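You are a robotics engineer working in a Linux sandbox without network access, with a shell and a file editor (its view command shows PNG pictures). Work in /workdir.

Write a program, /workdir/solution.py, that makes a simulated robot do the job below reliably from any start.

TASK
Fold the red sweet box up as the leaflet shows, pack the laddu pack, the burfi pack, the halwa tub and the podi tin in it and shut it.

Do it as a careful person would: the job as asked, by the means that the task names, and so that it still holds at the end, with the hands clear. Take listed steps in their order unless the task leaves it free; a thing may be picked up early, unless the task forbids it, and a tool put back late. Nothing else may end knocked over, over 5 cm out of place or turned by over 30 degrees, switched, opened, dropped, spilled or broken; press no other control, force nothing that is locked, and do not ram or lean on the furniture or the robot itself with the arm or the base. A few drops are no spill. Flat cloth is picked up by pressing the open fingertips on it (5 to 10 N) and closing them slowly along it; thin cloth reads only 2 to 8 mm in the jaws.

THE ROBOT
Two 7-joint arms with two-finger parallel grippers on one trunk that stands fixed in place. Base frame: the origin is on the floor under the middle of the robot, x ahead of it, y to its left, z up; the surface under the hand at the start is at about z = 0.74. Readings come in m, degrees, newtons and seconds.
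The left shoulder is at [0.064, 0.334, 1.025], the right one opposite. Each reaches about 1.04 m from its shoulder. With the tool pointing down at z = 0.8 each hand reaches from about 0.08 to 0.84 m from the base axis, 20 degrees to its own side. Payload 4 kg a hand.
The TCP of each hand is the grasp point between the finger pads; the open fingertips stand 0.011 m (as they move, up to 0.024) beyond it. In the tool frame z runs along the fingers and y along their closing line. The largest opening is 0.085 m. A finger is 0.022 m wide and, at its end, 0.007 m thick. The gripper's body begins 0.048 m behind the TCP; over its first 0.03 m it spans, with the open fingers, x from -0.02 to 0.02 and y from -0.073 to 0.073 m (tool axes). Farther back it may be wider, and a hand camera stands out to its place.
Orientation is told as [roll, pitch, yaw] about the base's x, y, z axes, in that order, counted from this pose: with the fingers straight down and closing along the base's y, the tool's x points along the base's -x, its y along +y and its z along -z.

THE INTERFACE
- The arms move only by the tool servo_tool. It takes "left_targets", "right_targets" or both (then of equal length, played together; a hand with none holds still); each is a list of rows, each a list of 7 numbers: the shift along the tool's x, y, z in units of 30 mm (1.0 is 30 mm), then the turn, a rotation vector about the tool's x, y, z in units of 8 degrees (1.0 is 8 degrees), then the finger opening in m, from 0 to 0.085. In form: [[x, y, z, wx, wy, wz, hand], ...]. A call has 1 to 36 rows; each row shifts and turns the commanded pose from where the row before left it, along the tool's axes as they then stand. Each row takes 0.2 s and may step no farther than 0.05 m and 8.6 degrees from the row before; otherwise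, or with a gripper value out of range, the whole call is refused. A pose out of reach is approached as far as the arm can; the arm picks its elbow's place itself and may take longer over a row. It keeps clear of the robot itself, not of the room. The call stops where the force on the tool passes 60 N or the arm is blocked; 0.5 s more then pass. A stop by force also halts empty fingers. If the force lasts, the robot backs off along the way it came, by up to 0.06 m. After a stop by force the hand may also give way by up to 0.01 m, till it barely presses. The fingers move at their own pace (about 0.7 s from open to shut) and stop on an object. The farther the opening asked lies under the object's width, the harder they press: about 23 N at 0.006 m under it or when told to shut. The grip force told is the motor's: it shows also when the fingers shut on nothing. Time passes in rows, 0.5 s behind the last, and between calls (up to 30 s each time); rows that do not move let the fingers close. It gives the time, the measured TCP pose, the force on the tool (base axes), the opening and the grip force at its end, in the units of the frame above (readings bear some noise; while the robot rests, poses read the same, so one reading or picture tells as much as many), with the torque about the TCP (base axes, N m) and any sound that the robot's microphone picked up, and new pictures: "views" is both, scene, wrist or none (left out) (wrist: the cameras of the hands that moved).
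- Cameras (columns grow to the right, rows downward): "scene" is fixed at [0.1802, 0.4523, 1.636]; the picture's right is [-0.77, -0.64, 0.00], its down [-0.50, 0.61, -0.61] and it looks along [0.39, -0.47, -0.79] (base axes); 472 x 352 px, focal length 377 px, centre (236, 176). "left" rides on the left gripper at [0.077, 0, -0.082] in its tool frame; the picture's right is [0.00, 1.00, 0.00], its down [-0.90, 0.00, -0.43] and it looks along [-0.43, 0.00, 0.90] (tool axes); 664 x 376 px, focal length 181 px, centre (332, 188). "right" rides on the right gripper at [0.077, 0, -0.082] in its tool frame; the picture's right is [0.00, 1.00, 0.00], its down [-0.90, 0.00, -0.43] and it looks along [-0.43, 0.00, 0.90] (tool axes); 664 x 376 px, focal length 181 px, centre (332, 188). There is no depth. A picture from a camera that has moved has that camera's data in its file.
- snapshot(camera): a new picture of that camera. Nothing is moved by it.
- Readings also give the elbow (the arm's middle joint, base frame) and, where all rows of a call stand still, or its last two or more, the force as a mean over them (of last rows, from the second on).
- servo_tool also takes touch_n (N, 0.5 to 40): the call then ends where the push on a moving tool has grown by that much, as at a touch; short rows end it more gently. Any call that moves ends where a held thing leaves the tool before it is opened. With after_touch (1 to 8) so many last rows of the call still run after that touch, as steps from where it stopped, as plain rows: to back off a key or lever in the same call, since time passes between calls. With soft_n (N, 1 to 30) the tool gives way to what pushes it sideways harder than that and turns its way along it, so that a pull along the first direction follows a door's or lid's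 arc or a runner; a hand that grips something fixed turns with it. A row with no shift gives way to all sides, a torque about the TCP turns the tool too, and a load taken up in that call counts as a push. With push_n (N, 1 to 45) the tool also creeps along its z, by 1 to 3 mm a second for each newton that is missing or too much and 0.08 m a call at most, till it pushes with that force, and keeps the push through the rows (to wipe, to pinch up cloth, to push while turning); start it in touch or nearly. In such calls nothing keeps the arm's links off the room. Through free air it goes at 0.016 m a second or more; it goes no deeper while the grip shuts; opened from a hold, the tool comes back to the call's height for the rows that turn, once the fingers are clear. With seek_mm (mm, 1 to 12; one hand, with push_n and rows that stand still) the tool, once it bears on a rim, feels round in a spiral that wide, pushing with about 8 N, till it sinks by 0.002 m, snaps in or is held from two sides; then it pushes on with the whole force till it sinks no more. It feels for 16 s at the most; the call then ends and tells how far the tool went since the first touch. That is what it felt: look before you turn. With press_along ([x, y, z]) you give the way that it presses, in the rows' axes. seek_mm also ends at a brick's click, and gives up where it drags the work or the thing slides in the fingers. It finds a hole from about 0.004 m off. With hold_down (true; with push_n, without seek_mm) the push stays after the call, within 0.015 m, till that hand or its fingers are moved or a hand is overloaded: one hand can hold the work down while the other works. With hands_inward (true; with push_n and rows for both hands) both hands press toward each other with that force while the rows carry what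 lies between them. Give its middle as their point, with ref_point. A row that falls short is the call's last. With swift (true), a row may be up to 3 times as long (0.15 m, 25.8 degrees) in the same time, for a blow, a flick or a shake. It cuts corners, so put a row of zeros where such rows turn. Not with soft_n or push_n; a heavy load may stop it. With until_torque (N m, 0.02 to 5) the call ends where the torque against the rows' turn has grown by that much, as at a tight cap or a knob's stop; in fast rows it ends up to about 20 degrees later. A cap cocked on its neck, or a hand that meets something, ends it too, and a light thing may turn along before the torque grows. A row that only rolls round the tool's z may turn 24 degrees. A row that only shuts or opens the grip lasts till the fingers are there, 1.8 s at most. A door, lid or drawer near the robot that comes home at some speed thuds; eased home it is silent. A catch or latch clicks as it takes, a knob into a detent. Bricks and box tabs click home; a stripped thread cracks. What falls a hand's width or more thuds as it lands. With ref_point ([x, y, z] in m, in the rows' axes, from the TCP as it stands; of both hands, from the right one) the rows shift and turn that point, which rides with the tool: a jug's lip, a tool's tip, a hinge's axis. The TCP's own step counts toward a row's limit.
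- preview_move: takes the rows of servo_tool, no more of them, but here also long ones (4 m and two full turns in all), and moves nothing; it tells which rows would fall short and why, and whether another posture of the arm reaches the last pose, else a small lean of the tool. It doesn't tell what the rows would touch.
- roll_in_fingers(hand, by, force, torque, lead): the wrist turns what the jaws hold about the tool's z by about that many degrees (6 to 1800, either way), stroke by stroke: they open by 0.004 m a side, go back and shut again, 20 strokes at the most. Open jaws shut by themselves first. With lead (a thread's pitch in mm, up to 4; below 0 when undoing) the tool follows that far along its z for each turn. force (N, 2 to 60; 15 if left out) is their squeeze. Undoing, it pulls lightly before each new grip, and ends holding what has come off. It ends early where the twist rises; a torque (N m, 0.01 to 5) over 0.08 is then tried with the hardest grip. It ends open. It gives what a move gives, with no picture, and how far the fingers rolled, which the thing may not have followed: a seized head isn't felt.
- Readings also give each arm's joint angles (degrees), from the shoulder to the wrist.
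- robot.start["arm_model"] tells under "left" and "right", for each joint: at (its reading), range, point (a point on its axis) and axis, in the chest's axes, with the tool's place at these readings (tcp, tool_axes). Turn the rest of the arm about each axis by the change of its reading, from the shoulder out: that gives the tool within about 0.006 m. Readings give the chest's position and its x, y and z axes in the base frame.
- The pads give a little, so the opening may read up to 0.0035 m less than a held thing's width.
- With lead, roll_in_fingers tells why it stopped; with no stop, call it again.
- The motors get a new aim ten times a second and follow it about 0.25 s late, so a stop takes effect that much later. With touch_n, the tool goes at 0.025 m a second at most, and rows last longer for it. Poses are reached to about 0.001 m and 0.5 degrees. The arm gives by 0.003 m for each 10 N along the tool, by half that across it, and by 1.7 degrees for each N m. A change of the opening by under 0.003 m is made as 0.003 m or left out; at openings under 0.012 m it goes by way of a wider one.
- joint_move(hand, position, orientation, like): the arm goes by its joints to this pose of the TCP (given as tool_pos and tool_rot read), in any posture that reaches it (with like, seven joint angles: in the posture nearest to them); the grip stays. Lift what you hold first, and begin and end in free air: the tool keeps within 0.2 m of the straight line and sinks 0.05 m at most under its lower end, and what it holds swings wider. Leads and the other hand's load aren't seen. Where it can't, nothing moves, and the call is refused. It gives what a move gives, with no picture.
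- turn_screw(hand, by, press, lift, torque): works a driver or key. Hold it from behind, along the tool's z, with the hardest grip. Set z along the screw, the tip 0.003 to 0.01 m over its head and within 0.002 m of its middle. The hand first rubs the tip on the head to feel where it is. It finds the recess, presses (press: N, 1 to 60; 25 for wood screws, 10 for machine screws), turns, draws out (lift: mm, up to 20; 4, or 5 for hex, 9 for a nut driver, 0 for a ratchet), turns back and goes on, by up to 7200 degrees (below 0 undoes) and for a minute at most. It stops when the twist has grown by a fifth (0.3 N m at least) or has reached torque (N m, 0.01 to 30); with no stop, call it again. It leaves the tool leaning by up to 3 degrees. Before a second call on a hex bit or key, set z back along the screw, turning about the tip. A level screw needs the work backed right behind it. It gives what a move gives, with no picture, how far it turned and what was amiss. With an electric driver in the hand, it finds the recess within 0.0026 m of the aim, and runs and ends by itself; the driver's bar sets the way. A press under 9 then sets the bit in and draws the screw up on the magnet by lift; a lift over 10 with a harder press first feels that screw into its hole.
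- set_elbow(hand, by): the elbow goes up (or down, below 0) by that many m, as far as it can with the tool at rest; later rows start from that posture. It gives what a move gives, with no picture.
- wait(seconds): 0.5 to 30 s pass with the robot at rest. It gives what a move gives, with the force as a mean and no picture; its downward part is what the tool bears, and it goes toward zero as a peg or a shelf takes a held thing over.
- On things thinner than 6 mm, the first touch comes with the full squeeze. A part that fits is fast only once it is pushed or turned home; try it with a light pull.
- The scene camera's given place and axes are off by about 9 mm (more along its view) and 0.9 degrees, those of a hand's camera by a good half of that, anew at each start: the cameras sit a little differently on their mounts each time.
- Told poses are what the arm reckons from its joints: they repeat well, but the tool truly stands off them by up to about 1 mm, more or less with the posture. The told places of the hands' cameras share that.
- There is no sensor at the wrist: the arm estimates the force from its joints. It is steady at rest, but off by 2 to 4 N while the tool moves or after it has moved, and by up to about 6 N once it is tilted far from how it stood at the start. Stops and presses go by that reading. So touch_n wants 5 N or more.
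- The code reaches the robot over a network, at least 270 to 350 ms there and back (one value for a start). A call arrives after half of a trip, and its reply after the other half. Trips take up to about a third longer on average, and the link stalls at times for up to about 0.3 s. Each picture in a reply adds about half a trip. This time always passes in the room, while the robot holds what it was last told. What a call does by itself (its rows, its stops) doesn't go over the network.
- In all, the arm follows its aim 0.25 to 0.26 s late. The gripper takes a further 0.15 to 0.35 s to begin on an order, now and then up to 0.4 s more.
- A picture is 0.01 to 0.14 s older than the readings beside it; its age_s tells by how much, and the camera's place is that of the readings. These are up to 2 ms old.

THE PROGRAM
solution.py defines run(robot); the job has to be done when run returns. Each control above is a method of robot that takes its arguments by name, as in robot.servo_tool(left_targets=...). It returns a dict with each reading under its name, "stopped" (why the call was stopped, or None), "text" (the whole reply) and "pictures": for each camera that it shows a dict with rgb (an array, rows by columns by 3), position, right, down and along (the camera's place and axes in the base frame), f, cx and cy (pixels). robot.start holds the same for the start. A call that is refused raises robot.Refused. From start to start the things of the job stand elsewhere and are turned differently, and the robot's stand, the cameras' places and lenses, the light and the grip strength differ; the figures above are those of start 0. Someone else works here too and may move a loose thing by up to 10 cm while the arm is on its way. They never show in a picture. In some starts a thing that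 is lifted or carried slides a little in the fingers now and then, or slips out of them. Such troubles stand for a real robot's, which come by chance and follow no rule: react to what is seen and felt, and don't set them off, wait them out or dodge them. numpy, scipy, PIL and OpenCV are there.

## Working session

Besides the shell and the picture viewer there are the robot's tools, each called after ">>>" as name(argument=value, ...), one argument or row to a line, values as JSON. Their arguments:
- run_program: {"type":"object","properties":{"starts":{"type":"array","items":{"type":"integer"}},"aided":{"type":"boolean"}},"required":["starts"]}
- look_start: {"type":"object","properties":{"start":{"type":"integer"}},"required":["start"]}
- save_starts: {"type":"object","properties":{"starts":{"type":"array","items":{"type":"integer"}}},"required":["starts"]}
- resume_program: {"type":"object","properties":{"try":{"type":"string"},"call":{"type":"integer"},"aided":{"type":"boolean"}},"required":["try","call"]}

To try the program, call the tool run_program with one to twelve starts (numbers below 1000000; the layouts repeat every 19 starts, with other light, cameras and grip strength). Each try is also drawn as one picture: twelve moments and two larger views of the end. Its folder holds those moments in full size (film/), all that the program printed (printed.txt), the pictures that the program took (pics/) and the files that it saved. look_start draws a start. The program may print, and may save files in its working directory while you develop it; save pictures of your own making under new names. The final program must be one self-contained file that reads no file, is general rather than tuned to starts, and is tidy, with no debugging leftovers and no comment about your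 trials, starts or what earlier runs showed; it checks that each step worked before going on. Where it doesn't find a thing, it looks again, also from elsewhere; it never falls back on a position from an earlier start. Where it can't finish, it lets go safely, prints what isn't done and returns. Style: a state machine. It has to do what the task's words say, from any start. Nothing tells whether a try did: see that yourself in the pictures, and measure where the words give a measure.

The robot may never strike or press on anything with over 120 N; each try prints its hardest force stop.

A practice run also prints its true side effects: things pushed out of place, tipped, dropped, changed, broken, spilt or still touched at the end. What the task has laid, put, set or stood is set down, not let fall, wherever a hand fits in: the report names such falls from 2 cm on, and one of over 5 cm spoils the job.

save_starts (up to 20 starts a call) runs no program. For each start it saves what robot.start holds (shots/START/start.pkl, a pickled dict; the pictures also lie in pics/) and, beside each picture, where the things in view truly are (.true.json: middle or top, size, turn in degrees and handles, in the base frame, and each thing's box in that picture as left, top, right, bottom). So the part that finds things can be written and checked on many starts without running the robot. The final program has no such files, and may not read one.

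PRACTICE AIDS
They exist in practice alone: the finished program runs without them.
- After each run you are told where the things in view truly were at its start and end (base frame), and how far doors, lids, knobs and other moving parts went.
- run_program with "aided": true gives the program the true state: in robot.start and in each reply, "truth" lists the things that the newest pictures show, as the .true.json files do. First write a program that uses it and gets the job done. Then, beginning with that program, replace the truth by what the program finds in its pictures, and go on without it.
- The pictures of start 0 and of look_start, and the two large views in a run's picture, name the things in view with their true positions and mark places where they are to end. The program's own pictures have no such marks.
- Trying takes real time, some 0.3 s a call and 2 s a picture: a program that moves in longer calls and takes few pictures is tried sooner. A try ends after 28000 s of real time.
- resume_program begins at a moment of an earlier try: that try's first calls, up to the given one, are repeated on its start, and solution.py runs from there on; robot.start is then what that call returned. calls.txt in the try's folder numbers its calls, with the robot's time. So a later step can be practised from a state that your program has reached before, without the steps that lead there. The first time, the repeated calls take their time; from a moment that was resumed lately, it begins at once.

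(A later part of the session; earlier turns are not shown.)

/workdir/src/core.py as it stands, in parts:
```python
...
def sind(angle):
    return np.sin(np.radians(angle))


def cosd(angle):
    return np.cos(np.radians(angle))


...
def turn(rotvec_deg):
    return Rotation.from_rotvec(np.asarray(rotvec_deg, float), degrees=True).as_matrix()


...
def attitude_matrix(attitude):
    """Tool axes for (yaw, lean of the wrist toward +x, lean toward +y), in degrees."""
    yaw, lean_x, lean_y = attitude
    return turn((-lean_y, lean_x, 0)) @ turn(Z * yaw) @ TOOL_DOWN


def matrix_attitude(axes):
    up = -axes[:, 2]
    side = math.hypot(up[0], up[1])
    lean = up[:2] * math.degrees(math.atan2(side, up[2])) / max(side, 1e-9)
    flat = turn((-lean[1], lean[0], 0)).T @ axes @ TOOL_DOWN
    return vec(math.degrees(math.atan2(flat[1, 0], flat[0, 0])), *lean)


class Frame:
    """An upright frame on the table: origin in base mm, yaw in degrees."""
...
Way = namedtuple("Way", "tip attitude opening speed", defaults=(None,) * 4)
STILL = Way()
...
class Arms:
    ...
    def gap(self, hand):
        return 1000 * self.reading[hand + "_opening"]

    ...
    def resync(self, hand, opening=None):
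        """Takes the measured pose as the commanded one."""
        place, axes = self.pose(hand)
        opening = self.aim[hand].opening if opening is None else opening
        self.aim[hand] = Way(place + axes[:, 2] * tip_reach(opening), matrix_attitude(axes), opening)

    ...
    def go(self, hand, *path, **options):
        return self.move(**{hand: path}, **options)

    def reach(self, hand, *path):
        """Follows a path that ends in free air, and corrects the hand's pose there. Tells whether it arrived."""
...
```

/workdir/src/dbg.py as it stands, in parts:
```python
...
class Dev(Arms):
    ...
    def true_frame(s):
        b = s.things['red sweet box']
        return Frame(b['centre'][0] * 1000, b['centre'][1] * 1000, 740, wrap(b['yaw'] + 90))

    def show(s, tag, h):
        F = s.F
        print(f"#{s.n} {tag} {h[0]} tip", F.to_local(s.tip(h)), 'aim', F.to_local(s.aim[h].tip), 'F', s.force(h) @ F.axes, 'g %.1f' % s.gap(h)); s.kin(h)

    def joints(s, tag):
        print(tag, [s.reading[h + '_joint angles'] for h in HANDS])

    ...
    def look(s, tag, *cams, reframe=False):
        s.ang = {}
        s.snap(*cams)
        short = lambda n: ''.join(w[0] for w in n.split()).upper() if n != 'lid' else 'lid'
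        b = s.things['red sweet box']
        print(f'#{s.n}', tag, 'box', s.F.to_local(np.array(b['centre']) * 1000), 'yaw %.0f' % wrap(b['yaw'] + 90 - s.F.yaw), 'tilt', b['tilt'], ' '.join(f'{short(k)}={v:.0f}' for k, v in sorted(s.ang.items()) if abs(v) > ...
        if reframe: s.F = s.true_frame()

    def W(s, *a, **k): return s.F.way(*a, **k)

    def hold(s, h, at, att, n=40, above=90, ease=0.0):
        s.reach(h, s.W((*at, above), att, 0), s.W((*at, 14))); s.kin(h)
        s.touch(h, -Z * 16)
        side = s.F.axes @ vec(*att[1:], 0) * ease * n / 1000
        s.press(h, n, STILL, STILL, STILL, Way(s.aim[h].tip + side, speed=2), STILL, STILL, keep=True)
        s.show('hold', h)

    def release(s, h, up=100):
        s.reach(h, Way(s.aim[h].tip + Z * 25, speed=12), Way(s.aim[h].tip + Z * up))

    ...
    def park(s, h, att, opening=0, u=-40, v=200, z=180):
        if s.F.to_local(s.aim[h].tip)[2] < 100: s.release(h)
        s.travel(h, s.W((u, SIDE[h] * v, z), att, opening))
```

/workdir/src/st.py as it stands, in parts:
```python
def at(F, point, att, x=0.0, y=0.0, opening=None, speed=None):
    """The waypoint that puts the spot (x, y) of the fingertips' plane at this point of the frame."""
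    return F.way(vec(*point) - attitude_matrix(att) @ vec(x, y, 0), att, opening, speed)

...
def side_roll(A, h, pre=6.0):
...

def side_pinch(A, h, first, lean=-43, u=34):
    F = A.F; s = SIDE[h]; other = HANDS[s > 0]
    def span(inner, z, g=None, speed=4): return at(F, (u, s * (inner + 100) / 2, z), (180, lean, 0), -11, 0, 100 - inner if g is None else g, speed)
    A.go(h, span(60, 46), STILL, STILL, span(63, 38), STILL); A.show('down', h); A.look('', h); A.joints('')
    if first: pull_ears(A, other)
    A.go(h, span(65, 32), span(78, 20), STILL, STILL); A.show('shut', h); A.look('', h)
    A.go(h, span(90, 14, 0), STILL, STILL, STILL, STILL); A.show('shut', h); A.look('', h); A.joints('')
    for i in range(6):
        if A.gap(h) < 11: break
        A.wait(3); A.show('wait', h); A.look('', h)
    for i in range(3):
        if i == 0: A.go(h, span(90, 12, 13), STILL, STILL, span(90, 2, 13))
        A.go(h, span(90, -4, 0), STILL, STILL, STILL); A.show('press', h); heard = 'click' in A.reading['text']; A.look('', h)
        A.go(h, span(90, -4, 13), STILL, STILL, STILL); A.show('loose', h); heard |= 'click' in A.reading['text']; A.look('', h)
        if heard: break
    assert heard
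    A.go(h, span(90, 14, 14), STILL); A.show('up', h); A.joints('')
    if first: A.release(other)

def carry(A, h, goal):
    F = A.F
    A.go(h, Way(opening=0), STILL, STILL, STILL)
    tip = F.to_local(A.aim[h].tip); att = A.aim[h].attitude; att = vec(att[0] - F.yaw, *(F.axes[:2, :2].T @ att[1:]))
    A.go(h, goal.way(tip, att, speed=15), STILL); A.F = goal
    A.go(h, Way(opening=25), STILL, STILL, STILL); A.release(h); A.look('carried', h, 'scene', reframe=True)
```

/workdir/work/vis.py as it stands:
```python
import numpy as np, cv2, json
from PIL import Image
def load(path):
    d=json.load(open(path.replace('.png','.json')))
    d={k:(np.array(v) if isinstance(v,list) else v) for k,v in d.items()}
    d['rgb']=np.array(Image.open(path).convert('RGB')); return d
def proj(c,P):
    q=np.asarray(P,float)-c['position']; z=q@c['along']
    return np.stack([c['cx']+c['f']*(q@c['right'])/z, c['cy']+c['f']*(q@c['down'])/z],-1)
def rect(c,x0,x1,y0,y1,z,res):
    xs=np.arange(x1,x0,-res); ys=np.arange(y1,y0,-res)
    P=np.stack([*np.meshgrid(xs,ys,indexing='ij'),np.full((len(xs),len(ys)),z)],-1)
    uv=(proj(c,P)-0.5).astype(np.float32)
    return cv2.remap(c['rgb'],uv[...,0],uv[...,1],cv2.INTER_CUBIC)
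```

>>> resume_program(
  try="033_start2",
  call=202,
  aided=true,
)

```text
start 2: the program ran to its end; ended at 445 s after 18 calls; force stops 0; side effects: sweet box left front ear is still touched; sweet box left back ear is still touched; sweet box right side is still touched; sweet box right roll is still touched; sweet box left dust is still touched; picture: runs/034_start2/film.png
truly, at the start (base frame, m): red sweet box middle [0.377, 0.075, 0.741], turned -94.0 degrees; laddu pack middle [0.416, -0.222, 0.758], turned -52.0 degrees; red sweet box inside top [0.381, 0.075, 0.743], turned -94.0 degrees; burfi pack middle [0.397, -0.344, 0.758], turned -52.0 degrees; halwa tub middle [0.47, -0.29, 0.758], turned -52.0 degrees; podi tin middle [0.343, -0.275, 0.758], turned -52.0 degrees; red sweet box right outer wall middle [0.369, -0.051, 0.741], turned to -0.0 degrees (shut 90.0, open 0.0); red sweet box right wall top middle [0.367, -0.081, 0.741], turned to 0.0 degrees (shut 90.0, open 0.0); red sweet box right back ear middle [0.454, -0.051, 0.741], turned to 0.0 degrees (shut 90.0, open 0.0); red sweet box right front ear middle [0.284, -0.04, 0.741], turned to -0.0 degrees (shut 90.0, open 0.0); red sweet box back wall middle [0.463, 0.07, 0.741], turned to -0.0 degrees (shut 90.0, open 0.0); red sweet box right inner wall middle [0.365, -0.112, 0.741], turned to 0.0 degrees (shut 90.0, open 0.0); red sweet box front wall middle [0.291, 0.081, 0.741], turned to 0.0 degrees (shut 90.0, open 0.0); draining board middle [0.406, -0.283, 0.744], turned -52.0 degrees; red sweet box right lid wing middle [0.543, -0.043, 0.741], turned to 0.0 degrees (shut 90.0, open 0.0); red sweet box lid middle [0.548, 0.064, 0.741], turned to -0.0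 degrees (shut 90.0, open 0.0)
truly, at the end (base frame, m): red sweet box middle [0.474, 0.189, 0.741], turned -89.0 degrees; laddu pack middle [0.416, -0.222, 0.758], turned -52.0 degrees; red sweet box inside top [0.478, 0.189, 0.743], turned -89.0 degrees; burfi pack middle [0.397, -0.344, 0.758], turned -52.0 degrees; halwa tub middle [0.47, -0.29, 0.758], turned -52.0 degrees; red sweet box right back ear middle [0.509, 0.095, 0.767], turned to 90.0 degrees (shut 90.0, open 0.0); red sweet box right inner wall middle [0.476, 0.098, 0.769], turned to 89.1 degrees (shut 90.0, open 0.0); red sweet box right outer wall middle [0.477, 0.091, 0.769], turned to 90.5 degrees (shut 90.0, open 0.0); red sweet box right wall top middle [0.476, 0.095, 0.796], turned to 91.3 degrees (shut 90.0, open 0.0); red sweet box left back ear middle [0.504, 0.289, 0.767], turned to 81.8 degrees (shut 90.0, open 0.0); red sweet box left front ear middle [0.438, 0.286, 0.768], turned to 83.7 degrees (shut 90.0, open 0.0); red sweet box right front ear middle [0.443, 0.094, 0.768], turned to 90.0 degrees (shut 90.0, open 0.0); red sweet box left outer wall middle [0.471, 0.315, 0.742], turned to 0.4 degrees (shut 90.0, open 0.0); red sweet box left lid wing middle [0.55, 0.298, 0.851], turned to -1.5 degrees (shut 90.0, open 0.0); red sweet box left wall top middle [0.47, 0.346, 0.742], turned to 0.1 degrees (shut 90.0, open 0.0); red sweet box right lid wing middle [0.555, 0.084, 0.852], turned to 0.0 degrees (shut 90.0, open 0.0)
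truly, parts that move: red sweet box right outer wall turns from 90 (shut) to 0 (open) degrees: -0 at the start, -0 to 90.6 on the way, 90.5 at the end; red sweet box right wall top turns from 90 (shut) to 0 (open) degrees: 0 at the start, 0 to 91.3 on the way, 91.3 at the end; red sweet box right back ear turns from 90 (shut) to 0 (open) degrees: 0 at the start, 0 to 91.5 on the way, 90 at the end; red sweet box right front ear turns from 90 (shut) to 0 (open) degrees: -0 at the start, -0 to 90.9 on the way, 90 at the end; red sweet box back wall turns from 90 (shut) to 0 (open) degrees: -0 at the start, -0 to 92 on the way, 91.4 at the end; red sweet box right inner wall turns from 90 (shut) to 0 (open) degrees: 0 at the start, 0 to 135.6 on the way, 89.1 at the end; red sweet box front wall turns from 90 (shut) to 0 (open) degrees: 0 at the start, 0 to 75.5 on the way, 75.5 at the end; red sweet box right lid wing turns from 90 (shut) to 0 (open) degrees: 0 at the start, 0 to 0 on the way, 0 at the end
#3 shut r tip [ 41.8 -93.7  18.4] aim [ 41.6 -95.   16.9] F [0.3 2.  5.8] g 9.4
#4  box [-1.  0.  1.] yaw 0 tilt 0 BW=92 LBE=82 LFE=84 LLW=-2 RBE=90 RFE=90 RIW=119 ROW=90 RWT=60
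#5 press 0 r tip [ 41.9 -93.8  18.4] aim [ 41.6 -95.    7.9] F [-2.8 -1.5 20.9] g 9.4
#6  box [-1.  0.  1.] yaw 0 tilt 0 BW=92 LBE=82 LFE=84 LLW=-2 RBE=90 RFE=90 RIW=119 ROW=90 RWT=61
#7 press -5 r tip [ 41.9 -93.7  18.3] aim [ 41.6 -95.    2.9] F [-5.  -2.7 29.7] g 9.4
#8  box [-1.  0.  1.] yaw 0 tilt 0 BW=92 LBE=82 LFE=84 LLW=-2 RBE=90 RFE=90 RIW=118 ROW=90 RWT=62
#9 press -10 r tip [ 41.9 -94.1  17.9] aim [ 41.6 -95.   -2.1] F [-7.1 -5.4 38. ] g 9.7
#10  box [-1.  0.  1.] yaw 1 tilt 0 BW=92 LBE=82 LFE=84 LLW=-2 RBE=90 RFE=90 RIW=114 ROW=90 RWT=66
#11 press -15 r tip [ 42.  -94.   17.4] aim [ 41.6 -95.   -7.1] F [-8.6 -6.4 45.8] g 9.7
#12  box [-1.  0.  1.] yaw 1 tilt 0 BW=92 LBE=82 LFE=84 LLW=-2 RBE=90 RFE=90 RIW=111 ROW=90 RWT=69
#13 loose r tip [ 40.9 -93.   15.2] aim [ 41.6 -95.   -7.1] F [-7.7 -8.4 42.6] g 12.2
#14  box [-1.  0.  1.] yaw 1 tilt 0 BW=92 LBE=82 LFE=84 LLW=-2 RBE=90 RFE=90 RIW=107 ROW=90 RWT=72
   !15 heard: click, click
#15 shut r tip [ 40.8 -94.1  14.4] aim [ 41.6 -95.   -7.1] F [-6.7 -5.9 41.2] g 9.7
#16  box [-1.  0.  1.] yaw 1 tilt 0 BW=91 LBE=82 LFE=84 LLW=-2 RBE=90 RFE=90 RIW=100 ROW=90 RWT=80
#17 loose r tip [ 40.8 -92.2  13.2] aim [ 41.6 -95.   -7.1] F [-7.  -5.7 39.3] g 12.2
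#18  box [-1.  0.  1.] yaw 0 tilt 0 BW=91 LBE=82 LFE=84 LLW=-2 RBE=90 RFE=90 RIW=89 ROW=90 RWT=91
```

```bash
cd /workdir/src
python3 - <<'E'
s=open('st.py').read()
a=s.index('    for i in range(6):\n        if A.gap(h) < 11'); b=s.index('def carry')
s=s[:a]+'''    A.go(h, span(90, 12, 12.5), STILL, STILL, span(90, -15, 12.5), STILL); A.show('press', h); heard = 'click' in A.reading['text']; A.look('', h)
    for i in range(4):
        A.go(h, span(90, -15, 0), STILL, STILL, STILL, span(90, -15, 12.5), STILL, STILL, STILL); A.show('cycle', h); heard |= 'click' in A.reading['text']; A.look('', h)
        if heard: break
    assert heard
    A.go(h, span(90, 14, 12.5), STILL); A.show('up', h); A.joints('')
    if first: A.release(other)

'''+s[b:]
s=s.replace("lean=-43, u=34","lean=-46, u=34")
open('st.py','w').write(s)
E
cat > t12.py <<'E'

def run(robot):
    A = Dev(robot); A.resync('left', 0.0)
    side_pinch(A, 'right', True)
    A.park('left', (180, 0, 0), 0, u=0, v=200, z=130)
    carry(A, 'right', Frame(515, 110, 740, 0))
    A.park('right', (90, 0, -15), u=-20, v=150, z=120)
    A.hold('right', (-8, -45), (90, 0, -15), 30, ease=6)
    A.look('held', 'left', 'right', reframe=True)
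    side_roll(A, 'left'); side_pinch(A, 'left', False)
    A.go('left', Way(opening=25), STILL, STILL, STILL); A.release('left'); A.release('right', 120); A.look('end', 'left', 'right', 'scene')
E
cat core.py model.py dbg.py st.py t12.py > ../solution.py
```

```text
(no output)
```

>>> resume_program(
  try="032_start2",
  call=182,
  aided=true,
)

```text
start 2: the program crashed; ended at 443 s after 23 calls; force stops 0; side effects: sweet box left front ear is still touched; sweet box left back ear is still touched; sweet box right side is still touched; sweet box right roll is still touched; sweet box right inner is still touched; sweet box left dust is still touched; picture: runs/035_start2/film.png
truly, at the start (base frame, m): red sweet box middle [0.377, 0.075, 0.741], turned -94.0 degrees; laddu pack middle [0.416, -0.222, 0.758], turned -52.0 degrees; red sweet box inside top [0.381, 0.075, 0.743], turned -94.0 degrees; burfi pack middle [0.397, -0.344, 0.758], turned -52.0 degrees; halwa tub middle [0.47, -0.29, 0.758], turned -52.0 degrees; podi tin middle [0.343, -0.275, 0.758], turned -52.0 degrees; red sweet box right outer wall middle [0.369, -0.051, 0.741], turned to -0.0 degrees (shut 90.0, open 0.0); red sweet box right wall top middle [0.367, -0.081, 0.741], turned to 0.0 degrees (shut 90.0, open 0.0); red sweet box right back ear middle [0.454, -0.051, 0.741], turned to 0.0 degrees (shut 90.0, open 0.0); red sweet box right front ear middle [0.284, -0.04, 0.741], turned to -0.0 degrees (shut 90.0, open 0.0); red sweet box back wall middle [0.463, 0.07, 0.741], turned to -0.0 degrees (shut 90.0, open 0.0); red sweet box right inner wall middle [0.365, -0.112, 0.741], turned to 0.0 degrees (shut 90.0, open 0.0); red sweet box front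 wall middle [0.291, 0.081, 0.741], turned to 0.0 degrees (shut 90.0, open 0.0); draining board middle [0.406, -0.283, 0.744], turned -52.0 degrees; red sweet box right lid wing middle [0.543, -0.043, 0.741], turned to 0.0 degrees (shut 90.0, open 0.0); red sweet box lid middle [0.548, 0.064, 0.741], turned to -0.0 degrees (shut 90.0, open 0.0)
truly, at the end (base frame, m): red sweet box middle [0.476, 0.19, 0.741], turned -89.0 degrees; laddu pack middle [0.416, -0.222, 0.758], turned -52.0 degrees; red sweet box inside top [0.48, 0.19, 0.743], turned -89.0 degrees; burfi pack middle [0.397, -0.344, 0.758], turned -52.0 degrees; halwa tub middle [0.47, -0.29, 0.758], turned -52.0 degrees; red sweet box right inner wall middle [0.478, 0.1, 0.772], turned to 103.4 degrees (shut 90.0, open 0.0); red sweet box right outer wall middle [0.478, 0.091, 0.769], turned to 89.5 degrees (shut 90.0, open 0.0); red sweet box right wall top middle [0.478, 0.094, 0.798], turned to 71.4 degrees (shut 90.0, open 0.0); red sweet box left back ear middle [0.506, 0.288, 0.767], turned to 82.9 degrees (shut 90.0, open 0.0); red sweet box left front ear middle [0.441, 0.286, 0.767], turned to 85.0 degrees (shut 90.0, open 0.0); red sweet box left outer wall middle [0.473, 0.316, 0.742], turned to 0.1 degrees (shut 90.0, open 0.0); red sweet box left lid wing middle [0.547, 0.298, 0.853], turned to -1.3 degrees (shut 90.0, open 0.0); red sweet box left wall top middle [0.472, 0.346, 0.742], turned to 0.1 degrees (shut 90.0, open 0.0); red sweet box right lid wing middle [0.551, 0.084, 0.853], turned to 0.0 degrees (shut 90.0, open 0.0); red sweet box back wall middle [0.534, 0.191, 0.769], turned to 91.6 degrees (shut 90.0, open 0.0); red sweet box left inner wall middle [0.472, 0.377, 0.742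], turned to -0.0 degrees (shut 90.0, open 0.0)
truly, parts that move: red sweet box right outer wall turns from 90 (shut) to 0 (open) degrees: -0 at the start, -0 to 90.6 on the way, 89.5 at the end; red sweet box right wall top turns from 90 (shut) to 0 (open) degrees: 0 at the start, 0 to 71.4 on the way, 71.4 at the end; red sweet box right back ear turns from 90 (shut) to 0 (open) degrees: 0 at the start, 0 to 91.5 on the way, 90 at the end; red sweet box right front ear turns from 90 (shut) to 0 (open) degrees: -0 at the start, -0 to 90.9 on the way, 89.5 at the end; red sweet box back wall turns from 90 (shut) to 0 (open) degrees: -0 at the start, -0 to 92 on the way, 91.6 at the end; red sweet box right inner wall turns from 90 (shut) to 0 (open) degrees: 0 at the start, 0 to 136 on the way, 103.4 at the end; red sweet box front wall turns from 90 (shut) to 0 (open) degrees: 0 at the start, 0 to 91.5 on the way, 91.5 at the end; red sweet box right lid wing turns from 90 (shut) to 0 (open) degrees: 0 at the start, 0 to 0 on the way, 0 at the end
#1 down r tip [ 42.1 -81.5  46.6] aim [ 41.6 -81.5  45.9] F [ 1.5 -0.5  4.2] g 37.1
#2  box [0. 0. 1.] yaw 0 tilt 0 BW=73 FW=76 LBE=81 LFE=84 lid=-10 RBE=90 RFE=89 RIW=107 ROW=89 RWT=20
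 [[-2.7, 39.7, -5.1, 114.4, -25.9, 27.7, -68.9], [90.7, 59.7, 46.3, 99.6, 17.7, 11.1, -85.6]]
#6 ears l tip [ 0.9 98.5 51.6] aim [-0. 98. 48.] F [0.6 0.8 8.1] g 87.8
#7  box [-0. -1.  1.] yaw 0 tilt 0 BW=83 LBE=81 LFE=84 RBE=90 RFE=90 RIW=109 RWT=20
#8 ears l tip [ 5.  97.6 48.1] aim [-0. 98. 40.] F [ 1.5 -0.2 13.8] g 57.6
#9  box [-0. -1.  1.] yaw 0 tilt 0 BW=92 LBE=83 LFE=85 LLW=-1 lid=-18 RBE=90 RFE=90 RIW=109 RWT=19
#10 shut r tip [ 42.  -88.1  29.4] aim [ 41.6 -89.   27.9] F [2.1 0.1 4.5] g 22.7
#11  box [0. 0. 1.] yaw 0 tilt 0 BW=92 LBE=83 LFE=85 LLW=-1 lid=-18 RFE=90 RIW=136 RWT=21
#12 shut r tip [ 41.8 -92.5  23.9] aim [ 41.6 -95.   21.9] F [0.9 2.  6.1] g 14.0
#13  box [-0. -1.  1.] yaw 0 tilt 0 BW=92 LBE=83 LFE=85 LLW=-1 RFE=90 RIW=127 ROW=91 RWT=46
 [[12.5, 34.0, 9.7, 111.1, -9.3, 34.6, -88.0], [91.5, 62.7, 47.5, 102.0, 16.5, 6.7, -87.0]]
#14 press r tip [ 40.1 -92.7  15. ] aim [ 41.6 -95.   -7.1] F [-8.4 -5.5 43.7] g 13.7
#15  box [0. 0. 1.] yaw 0 tilt 0 BW=92 LBE=83 LFE=85 LLW=-1 RFE=90 RIW=104 ROW=90 RWT=71
#16 cycle r tip [ 39.8 -92.7  14.4] aim [ 41.6 -95.   -7.1] F [-9.5 -6.  42.4] g 13.7
#17  box [0. 0. 1.] yaw 0 tilt 0 BW=92 LBE=83 LFE=85 LLW=-1 RFE=90 RIW=104 ROW=90 RWT=71
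#18 cycle r tip [ 40.2 -92.5  14.5] aim [ 41.6 -95.   -7.1] F [-7.7 -5.4 41.9] g 13.7
#19  box [0. 0. 1.] yaw 0 tilt 0 BW=92 LBE=83 LFE=85 LLW=-1 RFE=90 RIW=104 ROW=90 RWT=71
#20 cycle r tip [ 41.  -92.3  14.8] aim [ 41.6 -95.   -7.1] F [-6.3 -5.7 42. ] g 14.0
#21  box [0. 0. 1.] yaw 0 tilt 0 BW=92 LBE=83 LFE=85 LLW=-1 RFE=90 RIW=104 ROW=90 RWT=71
#22 cycle r tip [ 41.2 -92.5  14.8] aim [ 41.6 -95.   -7.1] F [-6.8 -5.8 42.4] g 13.7
#23  box [0. 0. 1.] yaw 0 tilt 0 BW=92 LBE=83 LFE=85 LLW=-1 RFE=90 RIW=103 ROW=90 RWT=71
Traceback (most recent call last):
  File "solution.py", line 530, in run
    side_pinch(A, 'right', True)
    ~~~~~~~~~~^^^^^^^^^^^^^^^^^^
  File "solution.py", line 517, in side_pinch
    assert heard
           ^^^^^
AssertionError
```

```bash
cd /workdir/src
python3 - <<'E'
s=open('dbg.py').read()
s=s.replace("""        if reframe: s.F = s.true_frame()
""","""        if reframe: s.F = s.true_frame()

    def tab(s, h):
        o, t, i = (s.ang.get(f'{h} {n}', np.nan) for n in ('outer wall', 'wall top', 'inner wall'))
        print(f'      tab v {98.5 + 55 * cosd(o) + 6.5 * cosd(o + t) + 54 * cosd(o + t + i):.1f}', o, t, i)
""")
open('dbg.py','w').write(s)
E
cat > t12.py <<'E'

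def run(robot):
    A = Dev(robot); F = A.F; h = 'right'; s = -1
    A.resync(h, 13.0)
    A.go(h, Way(A.aim[h].tip + Z * 28), STILL); A.resync(h)
    def span(z, g, roll=0):
        att = matrix_attitude(turn(X * s * roll) @ attitude_matrix((180, -46, 0)))
        return at(F, (34, s * (94 + 45 * sind(roll)), z), att, -11, 0, g, 4)
    A.reach(h, span(14, 13)); A.go(h, span(12, 0), STILL, STILL, STILL, span(12, 12), STILL, STILL, STILL, span(-6, 12), STILL); A.show('press', h); A.look('', h, 'scene'); A.tab(h)
    for roll in (1, 2, 3, 4, 5, 6):
        A.go(h, span(-6, 12, roll), STILL); A.show(f'roll {roll}', h); heard = 'click' in A.reading['text']; A.look('', h); A.tab(h)
        if heard: break
E
cat core.py model.py dbg.py st.py t12.py > ../solution.py
```

```text
(no output)
```

>>> resume_program(
  try="035_start2",
  call=205,
  aided=true,
)

```text
start 2: the program ran to its end; ended at 460 s after 17 calls; force stops 0; side effects: sweet box left front ear is still touched; sweet box left back ear is still touched; sweet box right side is still touched; sweet box right roll is still touched; sweet box right inner is still touched; sweet box left dust is still touched; picture: runs/036_start2/film.png
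truly, at the start (base frame, m): red sweet box middle [0.377, 0.075, 0.741], turned -94.0 degrees; laddu pack middle [0.416, -0.222, 0.758], turned -52.0 degrees; red sweet box inside top [0.381, 0.075, 0.743], turned -94.0 degrees; burfi pack middle [0.397, -0.344, 0.758], turned -52.0 degrees; halwa tub middle [0.47, -0.29, 0.758], turned -52.0 degrees; podi tin middle [0.343, -0.275, 0.758], turned -52.0 degrees; red sweet box right outer wall middle [0.369, -0.051, 0.741], turned to -0.0 degrees (shut 90.0, open 0.0); red sweet box right wall top middle [0.367, -0.081, 0.741], turned to 0.0 degrees (shut 90.0, open 0.0); red sweet box right back ear middle [0.454, -0.051, 0.741], turned to 0.0 degrees (shut 90.0, open 0.0); red sweet box right front ear middle [0.284, -0.04, 0.741], turned to -0.0 degrees (shut 90.0, open 0.0); red sweet box back wall middle [0.463, 0.07, 0.741], turned to -0.0 degrees (shut 90.0, open 0.0); red sweet box right inner wall middle [0.365, -0.112, 0.741], turned to 0.0 degrees (shut 90.0, open 0.0); red sweet box front wall middle [0.291, 0.081, 0.741], turned to 0.0 degrees (shut 90.0, open 0.0); draining board middle [0.406, -0.283, 0.744], turned -52.0 degrees; red sweet box right lid wing middle [0.543, -0.043, 0.741], turned to 0.0 degrees (shut 90.0, open 0.0); red sweet box lid middle [0.548, 0.064, 0.741], turned to -0.0 degrees (shut 90.0, open 0.0)
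truly, at the end (base frame, m): red sweet box middle [0.476, 0.189, 0.741], turned -89.0 degrees; laddu pack middle [0.416, -0.222, 0.758], turned -52.0 degrees; red sweet box inside top [0.48, 0.19, 0.743], turned -89.0 degrees; burfi pack middle [0.397, -0.344, 0.758], turned -52.0 degrees; halwa tub middle [0.47, -0.29, 0.758], turned -52.0 degrees; red sweet box right back ear middle [0.51, 0.095, 0.767], turned to 89.6 degrees (shut 90.0, open 0.0); red sweet box right inner wall middle [0.478, 0.098, 0.772], turned to 110.4 degrees (shut 90.0, open 0.0); red sweet box right outer wall middle [0.478, 0.091, 0.769], turned to 90.0 degrees (shut 90.0, open 0.0); red sweet box right wall top middle [0.478, 0.095, 0.798], turned to 69.6 degrees (shut 90.0, open 0.0); red sweet box left back ear middle [0.506, 0.288, 0.767], turned to 82.8 degrees (shut 90.0, open 0.0); red sweet box left front ear middle [0.441, 0.286, 0.767], turned to 84.7 degrees (shut 90.0, open 0.0); red sweet box right front ear middle [0.446, 0.094, 0.767], turned to 89.6 degrees (shut 90.0, open 0.0); red sweet box left outer wall middle [0.473, 0.315, 0.742], turned to 0.2 degrees (shut 90.0, open 0.0); red sweet box left lid wing middle [0.548, 0.298, 0.853], turned to -1.3 degrees (shut 90.0, open 0.0); red sweet box left wall top middle [0.472, 0.346, 0.742], turned to 0.1 degrees (shut 90.0, open 0.0); red sweet box right lid wing middle [0.552, 0.084, 0.853], turned to 0.0 degrees (shut 90.0, open 0.0)
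truly, parts that move: red sweet box right outer wall turns from 90 (shut) to 0 (open) degrees: -0 at the start, -0 to 90.6 on the way, 90 at the end; red sweet box right wall top turns from 90 (shut) to 0 (open) degrees: 0 at the start, 0 to 71.4 on the way, 69.6 at the end; red sweet box right back ear turns from 90 (shut) to 0 (open) degrees: 0 at the start, 0 to 91.5 on the way, 89.6 at the end; red sweet box right front ear turns from 90 (shut) to 0 (open) degrees: -0 at the start, -0 to 90.9 on the way, 89.6 at the end; red sweet box back wall turns from 90 (shut) to 0 (open) degrees: -0 at the start, -0 to 92 on the way, 91.6 at the end; red sweet box right inner wall turns from 90 (shut) to 0 (open) degrees: 0 at the start, 0 to 136 on the way, 110.4 at the end; red sweet box front wall turns from 90 (shut) to 0 (open) degrees: 0 at the start, 0 to 75.5 on the way, 75.5 at the end; red sweet box right lid wing turns from 90 (shut) to 0 (open) degrees: 0 at the start, 0 to 0 on the way, 0 at the end
#3 press r tip [ 41.7 -94.   16.4] aim [ 41.6 -94.    1.9] F [-4.4 -6.5 27.7] g 10.8
#5  box [-0. -1.  1.] yaw 0 tilt 0 BW=92 LBE=83 LFE=85 LLW=-1 RBE=90 RFE=90 RIW=109 ROW=90 RWT=70
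      tab v 90.6 89.8 69.5 108.6
#6 roll 1 r tip [ 41.7 -94.2  16.2] aim [ 41.6 -94.6   1.9] F [-4.3 -7.7 26.8] g 10.8
#7  box [-0. -1.  1.] yaw 0 tilt 0 LBE=83 LFE=85 LLW=-1 RBE=90 RFE=90 RIW=109 ROW=90 RWT=70
      tab v 90.7 89.9 69.6 108.6
#8 roll 2 r tip [ 41.8 -94.1  16.2] aim [ 41.6 -95.3   1.9] F [-4.4 -6.8 26.4] g 11.2
#9  box [-0. -1.  1.] yaw 0 tilt 0 LBE=83 LFE=85 LLW=-1 RBE=90 RFE=90 RIW=109 ROW=90 RWT=70
      tab v 90.8 89.9 69.6 108.7
#10 roll 3 r tip [ 41.9 -94.3  16.2] aim [ 41.6 -95.9   1.9] F [-4.4 -7.3 26.6] g 11.2
#11  box [-0. -1.  1.] yaw 0 tilt 0 LBE=83 LFE=85 LLW=-1 RBE=90 RFE=90 RIW=109 ROW=90 RWT=70
      tab v 90.8 89.9 69.5 108.8
#12 roll 4 r tip [ 42.1 -94.5  16.3] aim [ 41.6 -96.6   1.9] F [-2.1 -5.9 26.1] g 11.5
#13  box [-0. -1.  1.] yaw 0 tilt 0 LBE=83 LFE=85 LLW=-1 RBE=90 RFE=90 RIW=109 ROW=90 RWT=69
      tab v 90.9 89.9 69.4 109.0
#14 roll 5 r tip [ 42.  -94.8  16.3] aim [ 41.6 -97.2   1.9] F [-2.2 -6.4 25.7] g 11.5
#15  box [-0. -1.  1.] yaw 0 tilt 0 LBE=83 LFE=85 LLW=-1 RBE=90 RFE=90 RIW=110 ROW=90 RWT=70
      tab v 92.4 90.0 69.6 110.4
#16 roll 6 r tip [ 42.  -95.5  16.3] aim [ 41.6 -97.9   1.9] F [-2.5 -6.5 26.3] g 11.5
#17  box [-0. -1.  1.] yaw 0 tilt 0 LBE=83 LFE=85 LLW=-1 RBE=90 RFE=90 RIW=110 ROW=90 RWT=70
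      tab v 92.4 90.0 69.6 110.4
```

```bash
cd /workdir/src
cat > t12.py <<'E'

def run(robot):
    A = Dev(robot); F = A.F; h = 'right'; s = -1
    def span(z, g, roll=0):
        att = matrix_attitude(turn(X * s * roll) @ attitude_matrix((180, -46, 0)))
        return at(F, (34, s * (94 + 45 * sind(roll)), z), att, -11, 0, g, 4)
    A.aim[h] = span(-6, 12, 6)._replace(speed=None)
    for z, roll in ((-9, 6), (-12, 6), (-15, 6), (-18, 6), (-18, 5), (-18, 4), (-18, 3), (-18, 2), (-18, 0), (-12, 0), (-6, 0)):
        A.go(h, span(z, 12, roll), STILL); A.show(f'z {z} roll {roll}', h); heard = 'click' in A.reading['text']; A.look('', h); A.tab(h)
        if heard: break
E
cat core.py model.py dbg.py st.py t12.py > ../solution.py
```

```text
(no output)
```

>>> resume_program(
  try="036_start2",
  call=222,
  aided=true,
)

```text
start 2: the program ran to its end; ended at 479 s after 22 calls; force stops 0; side effects: sweet box left front ear is still touched; sweet box left back ear is still touched; sweet box right side is still touched; sweet box right roll is still touched; sweet box left dust is still touched; picture: runs/037_start2/film.png
truly, at the start (base frame, m): red sweet box middle [0.377, 0.075, 0.741], turned -94.0 degrees; laddu pack middle [0.416, -0.222, 0.758], turned -52.0 degrees; red sweet box inside top [0.381, 0.075, 0.743], turned -94.0 degrees; burfi pack middle [0.397, -0.344, 0.758], turned -52.0 degrees; halwa tub middle [0.47, -0.29, 0.758], turned -52.0 degrees; podi tin middle [0.343, -0.275, 0.758], turned -52.0 degrees; red sweet box right outer wall middle [0.369, -0.051, 0.741], turned to -0.0 degrees (shut 90.0, open 0.0); red sweet box right wall top middle [0.367, -0.081, 0.741], turned to 0.0 degrees (shut 90.0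, open 0.0); red sweet box right back ear middle [0.454, -0.051, 0.741], turned to 0.0 degrees (shut 90.0, open 0.0); red sweet box right front ear middle [0.284, -0.04, 0.741], turned to -0.0 degrees (shut 90.0, open 0.0); red sweet box back wall middle [0.463, 0.07, 0.741], turned to -0.0 degrees (shut 90.0, open 0.0); red sweet box right inner wall middle [0.365, -0.112, 0.741], turned to 0.0 degrees (shut 90.0, open 0.0); red sweet box front wall middle [0.291, 0.081, 0.741], turned to 0.0 degrees (shut 90.0, open 0.0); draining board middle [0.406, -0.283, 0.744], turned -52.0 degrees; red sweet box right lid wing middle [0.543, -0.043, 0.741], turned to 0.0 degrees (shut 90.0, open 0.0); red sweet box lid middle [0.548, 0.064, 0.741], turned to -0.0 degrees (shut 90.0, open 0.0)
truly, at the end (base frame, m): red sweet box middle [0.476, 0.19, 0.741], turned -89.0 degrees; laddu pack middle [0.416, -0.222, 0.758], turned -52.0 degrees; red sweet box inside top [0.48, 0.19, 0.743], turned -89.0 degrees; burfi pack middle [0.397, -0.344, 0.758], turned -52.0 degrees; halwa tub middle [0.47, -0.29, 0.758], turned -52.0 degrees; red sweet box right inner wall middle [0.478, 0.098, 0.772], turned to 107.3 degrees (shut 90.0, open 0.0); red sweet box right outer wall middle [0.478, 0.091, 0.769], turned to 89.6 degrees (shut 90.0, open 0.0); red sweet box right wall top middle [0.478, 0.094, 0.798], turned to 71.5 degrees (shut 90.0, open 0.0); red sweet box left back ear middle [0.506, 0.289, 0.767], turned to 82.8 degrees (shut 90.0, open 0.0); red sweet box left front ear middle [0.441, 0.286, 0.767], turned to 84.7 degrees (shut 90.0, open 0.0); red sweet box left outer wall middle [0.472, 0.316, 0.742], turned to 0.2 degrees (shut 90.0, open 0.0); red sweet box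 left lid wing middle [0.547, 0.299, 0.853], turned to -1.3 degrees (shut 90.0, open 0.0); red sweet box left wall top middle [0.472, 0.346, 0.742], turned to 0.1 degrees (shut 90.0, open 0.0); red sweet box right lid wing middle [0.552, 0.084, 0.853], turned to 0.0 degrees (shut 90.0, open 0.0); red sweet box back wall middle [0.534, 0.191, 0.769], turned to 91.6 degrees (shut 90.0, open 0.0); red sweet box left inner wall middle [0.471, 0.377, 0.742], turned to -0.0 degrees (shut 90.0, open 0.0)
truly, parts that move: red sweet box right outer wall turns from 90 (shut) to 0 (open) degrees: -0 at the start, -0 to 90 on the way, 89.6 at the end; red sweet box right wall top turns from 90 (shut) to 0 (open) degrees: 0 at the start, 0 to 71.9 on the way, 71.5 at the end; red sweet box right back ear turns from 90 (shut) to 0 (open) degrees: 0 at the start, 0 to 0 on the way, 0 at the end; red sweet box right front ear turns from 90 (shut) to 0 (open) degrees: -0 at the start, -0 to -0 on the way, -0 at the end; red sweet box back wall turns from 90 (shut) to 0 (open) degrees: -0 at the start, -0 to 91.6 on the way, 91.6 at the end; red sweet box right inner wall turns from 90 (shut) to 0 (open) degrees: 0 at the start, 0 to 112.3 on the way, 107.3 at the end; red sweet box front wall turns from 90 (shut) to 0 (open) degrees: 0 at the start, 0 to 0 on the way, 0 at the end; red sweet box right lid wing turns from 90 (shut) to 0 (open) degrees: 0 at the start, 0 to 0 on the way, 0 at the end
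#1 z -9 roll 6 r tip [ 42.2 -94.5  16.4] aim [ 41.6 -97.9  -1.1] F [-3.8 -7.3 31.4] g 11.9
#2  box [0. 0. 1.] yaw 0 tilt 0 BW=92 LBE=83 LFE=85 LLW=-1 RIW=110 ROW=90 RWT=70
      tab v 92.4 90.0 69.6 110.4
#3 z -12 roll 6 r tip [ 42.2 -94.4  16.3] aim [ 41.6 -97.9  -4.1] F [-5.  -8.3 37.1] g 11.9
#4  box [0. 0. 1.] yaw 0 tilt 0 BW=92 LBE=83 LFE=85 LLW=-1 RIW=110 ROW=90 RWT=70
      tab v 92.4 90.0 69.7 110.3
#5 z -15 roll 6 r tip [ 42.2 -94.4  16. ] aim [ 41.6 -97.9  -7.1] F [-6.6 -9.3 42.6] g 11.9
#6  box [0. 1. 1.] yaw 0 tilt 0 BW=92 LBE=83 LFE=85 LLW=-1 RIW=110 ROW=90 RWT=70
      tab v 92.4 90.0 69.9 110.1
#7 z -18 roll 6 r tip [ 41.9 -94.3  15.6] aim [ 41.6 -97.9 -10.1] F [-7.5 -9.9 45.9] g 11.9
#8  box [0. 1. 1.] yaw 0 tilt 0 BW=92 LBE=83 LFE=85 LLW=-1 RIW=110 ROW=90 RWT=70
      tab v 92.4 89.9 70.1 109.9
#9 z -18 roll 5 r tip [ 41.8 -94.   15.2] aim [ 41.6 -97.2 -10.1] F [ -9.  -10.2  45.8] g 11.5
#10  box [0. 1. 1.] yaw 0 tilt 0 BW=92 LBE=83 LFE=85 LLW=-1 RIW=110 ROW=90 RWT=70
      tab v 92.2 89.9 70.3 109.5
#11 z -18 roll 4 r tip [ 42.  -93.3  15.3] aim [ 41.6 -96.6 -10.1] F [-8.3 -9.8 45. ] g 11.5
#12  box [0. 1. 1.] yaw 0 tilt 0 BW=92 LBE=83 LFE=85 LLW=-1 RIW=108 ROW=90 RWT=70
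      tab v 91.3 89.8 70.5 108.3
#13 z -18 roll 3 r tip [ 42.1 -92.9  15.3] aim [ 41.6 -95.9 -10.1] F [-6.4 -9.1 44.2] g 11.2
#14  box [0. 1. 1.] yaw 0 tilt 0 BW=92 LBE=83 LFE=85 LLW=-1 RIW=108 ROW=90 RWT=71
      tab v 91.3 89.7 71.1 107.8
#15 z -18 roll 2 r tip [ 42.3 -92.4  15.3] aim [ 41.6 -95.3 -10.1] F [-6.7 -9.1 44.3] g 11.5
#16  box [0. 1. 1.] yaw 0 tilt 0 BW=92 LBE=83 LFE=85 LLW=-1 RIW=107 ROW=90 RWT=72
      tab v 91.3 89.7 71.5 107.4
#17 z -18 roll 0 r tip [ 42.5 -91.8  15.2] aim [ 41.6 -94.  -10.1] F [-6.8 -8.5 43. ] g 12.2
#18  box [0. 1. 1.] yaw 0 tilt 0 BW=92 LBE=83 LFE=85 LLW=-1 RIW=107 ROW=90 RWT=72
      tab v 91.3 89.6 71.8 107.1
#19 z -12 roll 0 r tip [ 42.5 -92.2  15.2] aim [ 41.6 -94.   -4.1] F [-3.9 -6.4 32.6] g 11.9
#20  box [0. 1. 1.] yaw 0 tilt 0 BW=92 LBE=83 LFE=85 LLW=-1 RIW=107 ROW=90 RWT=72
      tab v 91.3 89.6 71.9 107.0
#21 z -6 roll 0 r tip [ 42.7 -92.3  15.6] aim [ 41.6 -94.    1.9] F [-1.5 -4.1 22.2] g 11.5
#22  box [0. 1. 1.] yaw 0 tilt 0 BW=92 LBE=83 LFE=85 LLW=-1 RIW=107 ROW=90 RWT=72
      tab v 91.3 89.6 71.6 107.3
```

```bash
cd /workdir/src; cat > t12.py <<'E'

def run(robot):
    A = Dev(robot); F = A.F; h = 'right'; s = -1
    A.resync(h, 13.0)
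    A.go(h, Way(A.aim[h].tip + Z * 28), STILL); A.resync(h)
    def span(z, g, roll=0):
        att = matrix_attitude(turn(X * s * roll) @ attitude_matrix((180, -46, 0)))
        return at(F, (34, s * (94 + 45 * sind(roll)), z), att, -11, 0, g, 4)
    A.reach(h, span(14, 13)); A.go(h, span(12, 0), STILL, STILL, STILL, span(12, 12), STILL, STILL, STILL, span(-15, 12), STILL); A.show('press', h); A.look('', h, 'scene'); A.tab(h)
    for r0 in (0, 2, 3, 4, 5, 6, 7):
        A.go(h, *[span(-15, 12, r0 + (2 if r0 == 0 else 1) * k / 6) for k in range(1, 7)]); A.show(f'roll {r0}+', h); heard = 'click' in A.reading['text']; A.look('', h); A.tab(h)
        if heard: break
E
cat core.py model.py dbg.py st.py t12.py > ../solution.py
```

```text
(no output)
```

>>> resume_program(
  try="035_start2",
  call=205,
  aided=true,
)

```text
start 2: the program ran to its end; ended at 468 s after 19 calls; force stops 0; side effects: sweet box left front ear is still touched; sweet box left back ear is still touched; sweet box right side is still touched; sweet box right roll is still touched; sweet box right inner is still touched; sweet box left dust is still touched; picture: runs/038_start2/film.png
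truly, at the start (base frame, m): red sweet box middle [0.377, 0.075, 0.741], turned -94.0 degrees; laddu pack middle [0.416, -0.222, 0.758], turned -52.0 degrees; red sweet box inside top [0.381, 0.075, 0.743], turned -94.0 degrees; burfi pack middle [0.397, -0.344, 0.758], turned -52.0 degrees; halwa tub middle [0.47, -0.29, 0.758], turned -52.0 degrees; podi tin middle [0.343, -0.275, 0.758], turned -52.0 degrees; red sweet box right outer wall middle [0.369, -0.051, 0.741], turned to -0.0 degrees (shut 90.0, open 0.0); red sweet box right wall top middle [0.367, -0.081, 0.741], turned to 0.0 degrees (shut 90.0, open 0.0); red sweet box right back ear middle [0.454, -0.051, 0.741], turned to 0.0 degrees (shut 90.0, open 0.0); red sweet box right front ear middle [0.284, -0.04, 0.741], turned to -0.0 degrees (shut 90.0, open 0.0); red sweet box back wall middle [0.463, 0.07, 0.741], turned to -0.0 degrees (shut 90.0, open 0.0); red sweet box right inner wall middle [0.365, -0.112, 0.741], turned to 0.0 degrees (shut 90.0, open 0.0); red sweet box front wall middle [0.291, 0.081, 0.741], turned to 0.0 degrees (shut 90.0, open 0.0); draining board middle [0.406, -0.283, 0.744], turned -52.0 degrees; red sweet box right lid wing middle [0.543, -0.043, 0.741], turned to 0.0 degrees (shut 90.0, open 0.0); red sweet box lid middle [0.548, 0.064, 0.741], turned to -0.0 degrees (shut 90.0, open 0.0)
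truly, at the end (base frame, m): red sweet box middle [0.476, 0.19, 0.741], turned -89.0 degrees; laddu pack middle [0.416, -0.222, 0.758], turned -52.0 degrees; red sweet box inside top [0.48, 0.19, 0.743], turned -89.0 degrees; burfi pack middle [0.397, -0.344, 0.758], turned -52.0 degrees; halwa tub middle [0.47, -0.29, 0.758], turned -52.0 degrees; red sweet box right inner wall middle [0.478, 0.099, 0.772], turned to 108.0 degrees (shut 90.0, open 0.0); red sweet box right outer wall middle [0.478, 0.091, 0.769], turned to 89.9 degrees (shut 90.0, open 0.0); red sweet box right wall top middle [0.478, 0.095, 0.798], turned to 69.6 degrees (shut 90.0, open 0.0); red sweet box left back ear middle [0.506, 0.288, 0.767], turned to 82.8 degrees (shut 90.0, open 0.0); red sweet box left front ear middle [0.441, 0.286, 0.767], turned to 84.8 degrees (shut 90.0, open 0.0); red sweet box left outer wall middle [0.473, 0.316, 0.742], turned to 0.3 degrees (shut 90.0, open 0.0); red sweet box left lid wing middle [0.547, 0.298, 0.853], turned to -1.3 degrees (shut 90.0, open 0.0); red sweet box left wall top middle [0.472, 0.346, 0.742], turned to 0.1 degrees (shut 90.0, open 0.0); red sweet box right lid wing middle [0.552, 0.084, 0.853], turned to 0.0 degrees (shut 90.0, open 0.0); red sweet box back wall middle [0.534, 0.191, 0.769], turned to 91.6 degrees (shut 90.0, open 0.0); red sweet box left inner wall middle [0.471, 0.377, 0.742], turned to -0.0 degrees (shut 90.0, open 0.0)
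truly, parts that move: red sweet box right outer wall turns from 90 (shut) to 0 (open) degrees: -0 at the start, -0 to 89.9 on the way, 89.9 at the end; red sweet box right wall top turns from 90 (shut) to 0 (open) degrees: 0 at the start, 0 to 71.4 on the way, 69.6 at the end; red sweet box right back ear turns from 90 (shut) to 0 (open) degrees: 0 at the start, 0 to 0 on the way, 0 at the end; red sweet box right front ear turns from 90 (shut) to 0 (open) degrees: -0 at the start, -0 to -0 on the way, -0 at the end; red sweet box back wall turns from 90 (shut) to 0 (open) degrees: -0 at the start, -0 to 91.6 on the way, 91.6 at the end; red sweet box right inner wall turns from 90 (shut) to 0 (open) degrees: 0 at the start, 0 to 112.5 on the way, 108 at the end; red sweet box front wall turns from 90 (shut) to 0 (open) degrees: 0 at the start, 0 to 0 on the way, 0 at the end; red sweet box right lid wing turns from 90 (shut) to 0 (open) degrees: 0 at the start, 0 to 0 on the way, 0 at the end
#3 press r tip [ 41.2 -93.2  15.5] aim [ 41.6 -94.   -7.1] F [-7.6 -7.2 41.8] g 13.0
#5  box [-1. -1.  1.] yaw 0 tilt 0 BW=92 LBE=83 LFE=85 LLW=-1 RIW=105 ROW=90 RWT=71
      tab v 88.2 89.6 70.6 104.9
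#6 roll 0+ r tip [ 41.3 -93.3  15.3] aim [ 41.6 -95.3  -7.1] F [-7.  -6.9 39.8] g 13.3
#7  box [-0. -1.  1.] yaw 0 tilt 0 BW=92 LBE=83 LFE=85 LLW=-1 RIW=106 ROW=90 RWT=70
      tab v 88.3 89.8 69.8 105.8
#8 roll 2+ r tip [ 41.4 -93.4  15.3] aim [ 41.6 -95.9  -7.1] F [-6.9 -7.2 40.2] g 13.3
#9  box [-0. -1.  1.] yaw 0 tilt 0 BW=92 LBE=83 LFE=85 LLW=-1 RIW=106 ROW=90 RWT=70
      tab v 88.6 89.8 69.7 106.2
#10 roll 3+ r tip [ 41.5 -93.6  15.3] aim [ 41.6 -96.6  -7.1] F [-7.2 -6.  39.9] g 13.7
#11  box [-0. -1.  1.] yaw 0 tilt 0 BW=92 LBE=83 LFE=85 LLW=-1 RIW=106 ROW=90 RWT=70
      tab v 88.7 89.9 69.7 106.4
#12 roll 4+ r tip [ 41.7 -93.9  15.4] aim [ 41.6 -97.2  -7.1] F [-5.7 -6.3 39. ] g 14.4
#13  box [0. 0. 1.] yaw 0 tilt 0 BW=92 LBE=83 LFE=85 LLW=-1 RIW=107 ROW=90 RWT=70
      tab v 88.9 89.9 69.6 106.7
#14 roll 5+ r tip [ 41.7 -94.1  15.6] aim [ 41.6 -97.9  -7.1] F [-5.6 -5.  38.8] g 14.8
#15  box [0. 0. 1.] yaw 0 tilt 0 BW=92 LBE=83 LFE=85 LLW=-1 RIW=107 ROW=90 RWT=70
      tab v 89.2 89.9 69.6 107.0
#16 roll 6+ r tip [ 41.8 -94.4  15.6] aim [ 41.6 -98.5  -7.1] F [-5.9 -5.1 39. ] g 14.8
#17  box [0. 0. 1.] yaw 0 tilt 0 BW=92 LBE=83 LFE=85 LLW=-1 RIW=107 ROW=90 RWT=70
      tab v 89.5 89.9 69.6 107.3
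#18 roll 7+ r tip [ 41.8 -94.8  15.6] aim [ 41.6 -99.2  -7.2] F [-6.8 -4.3 38.7] g 15.1
#19  box [0. 0. 1.] yaw 0 tilt 0 BW=92 LBE=83 LFE=85 LLW=-1 RIW=108 ROW=90 RWT=70
      tab v 90.2 89.9 69.6 108.0
```

```bash
cd /workdir
ls runs/027_start2/pics/*left.png | head -3; python3 - <<'E'
import sys; sys.path.insert(0,'work')
from vis import *
import glob
outs=[]
def crop(p,x0,x1,y0,y1,z):
    c=load(p); c['position']=c['position']
    return rect(c,x0,x1,y0,y1,z,0.00012)
a=crop('runs/030_start2/pics/260_left.png',0.42,0.53,0.385,0.415,0.7428)
b=crop('runs/030_start2/pics/271_right.png',0.42,0.53,0.265,0.295,0.7428)
c=crop('runs/027_start2/pics/212_left.png',0.42,0.53,0.08,0.11,0.7428)
im=np.vstack([np.rot90(x) for x in (a,b,c)])
Image.fromarray(im).save('work/s.png'); print(im.shape)
E
head -8 runs/031_start2/printed.txt
```

```text
runs/027_start2/pics/190_left.png
runs/027_start2/pics/198_left.png
runs/027_start2/pics/202_left.png
(750, 917, 3)
#3 touch -42 46 base 10.4 r tip [ 45.9 -95.   14.9] aim [ 45.9 -95.   14.8] F [ 1.9 -1.3  4. ] g 14.0
#4  box [ 0.9 -3.   1. ] yaw 0 tilt 0 BW=91 LBE=81 LFE=83 LOW=1 RBE=90 RIW=115 ROW=90 RWT=60
#5   press r tip [ 46.  -94.8  12.8] aim [ 45.9 -95.    5.8] F [-0.3 -3.6 16.4] g 13.7
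#6  box [ 1. -2.  1.] yaw 0 tilt 0 BW=89 LBE=81 LFE=83 LOW=1 RBE=90 RIW=105 ROW=90 RWT=70
#7   shut r tip [ 46.5 -95.1  12.9] aim [ 45.9 -95.    5.8] F [ 0.1 -3.3 13.8] g 9.7
#8  box [ 1. -1.  2.] yaw 1 tilt 0 BW=89 LBE=81 LFE=83 LOW=1 RBE=90 RIW=110 ROW=90 RWT=70
   !9 heard: click, click
#11 touch -47 46 base 11.0 r tip [ 46.5 -94.8  17.9] aim [ 46.5 -94.8  17.9] F [ 1.5 -0.   3.3] g 13.3
```

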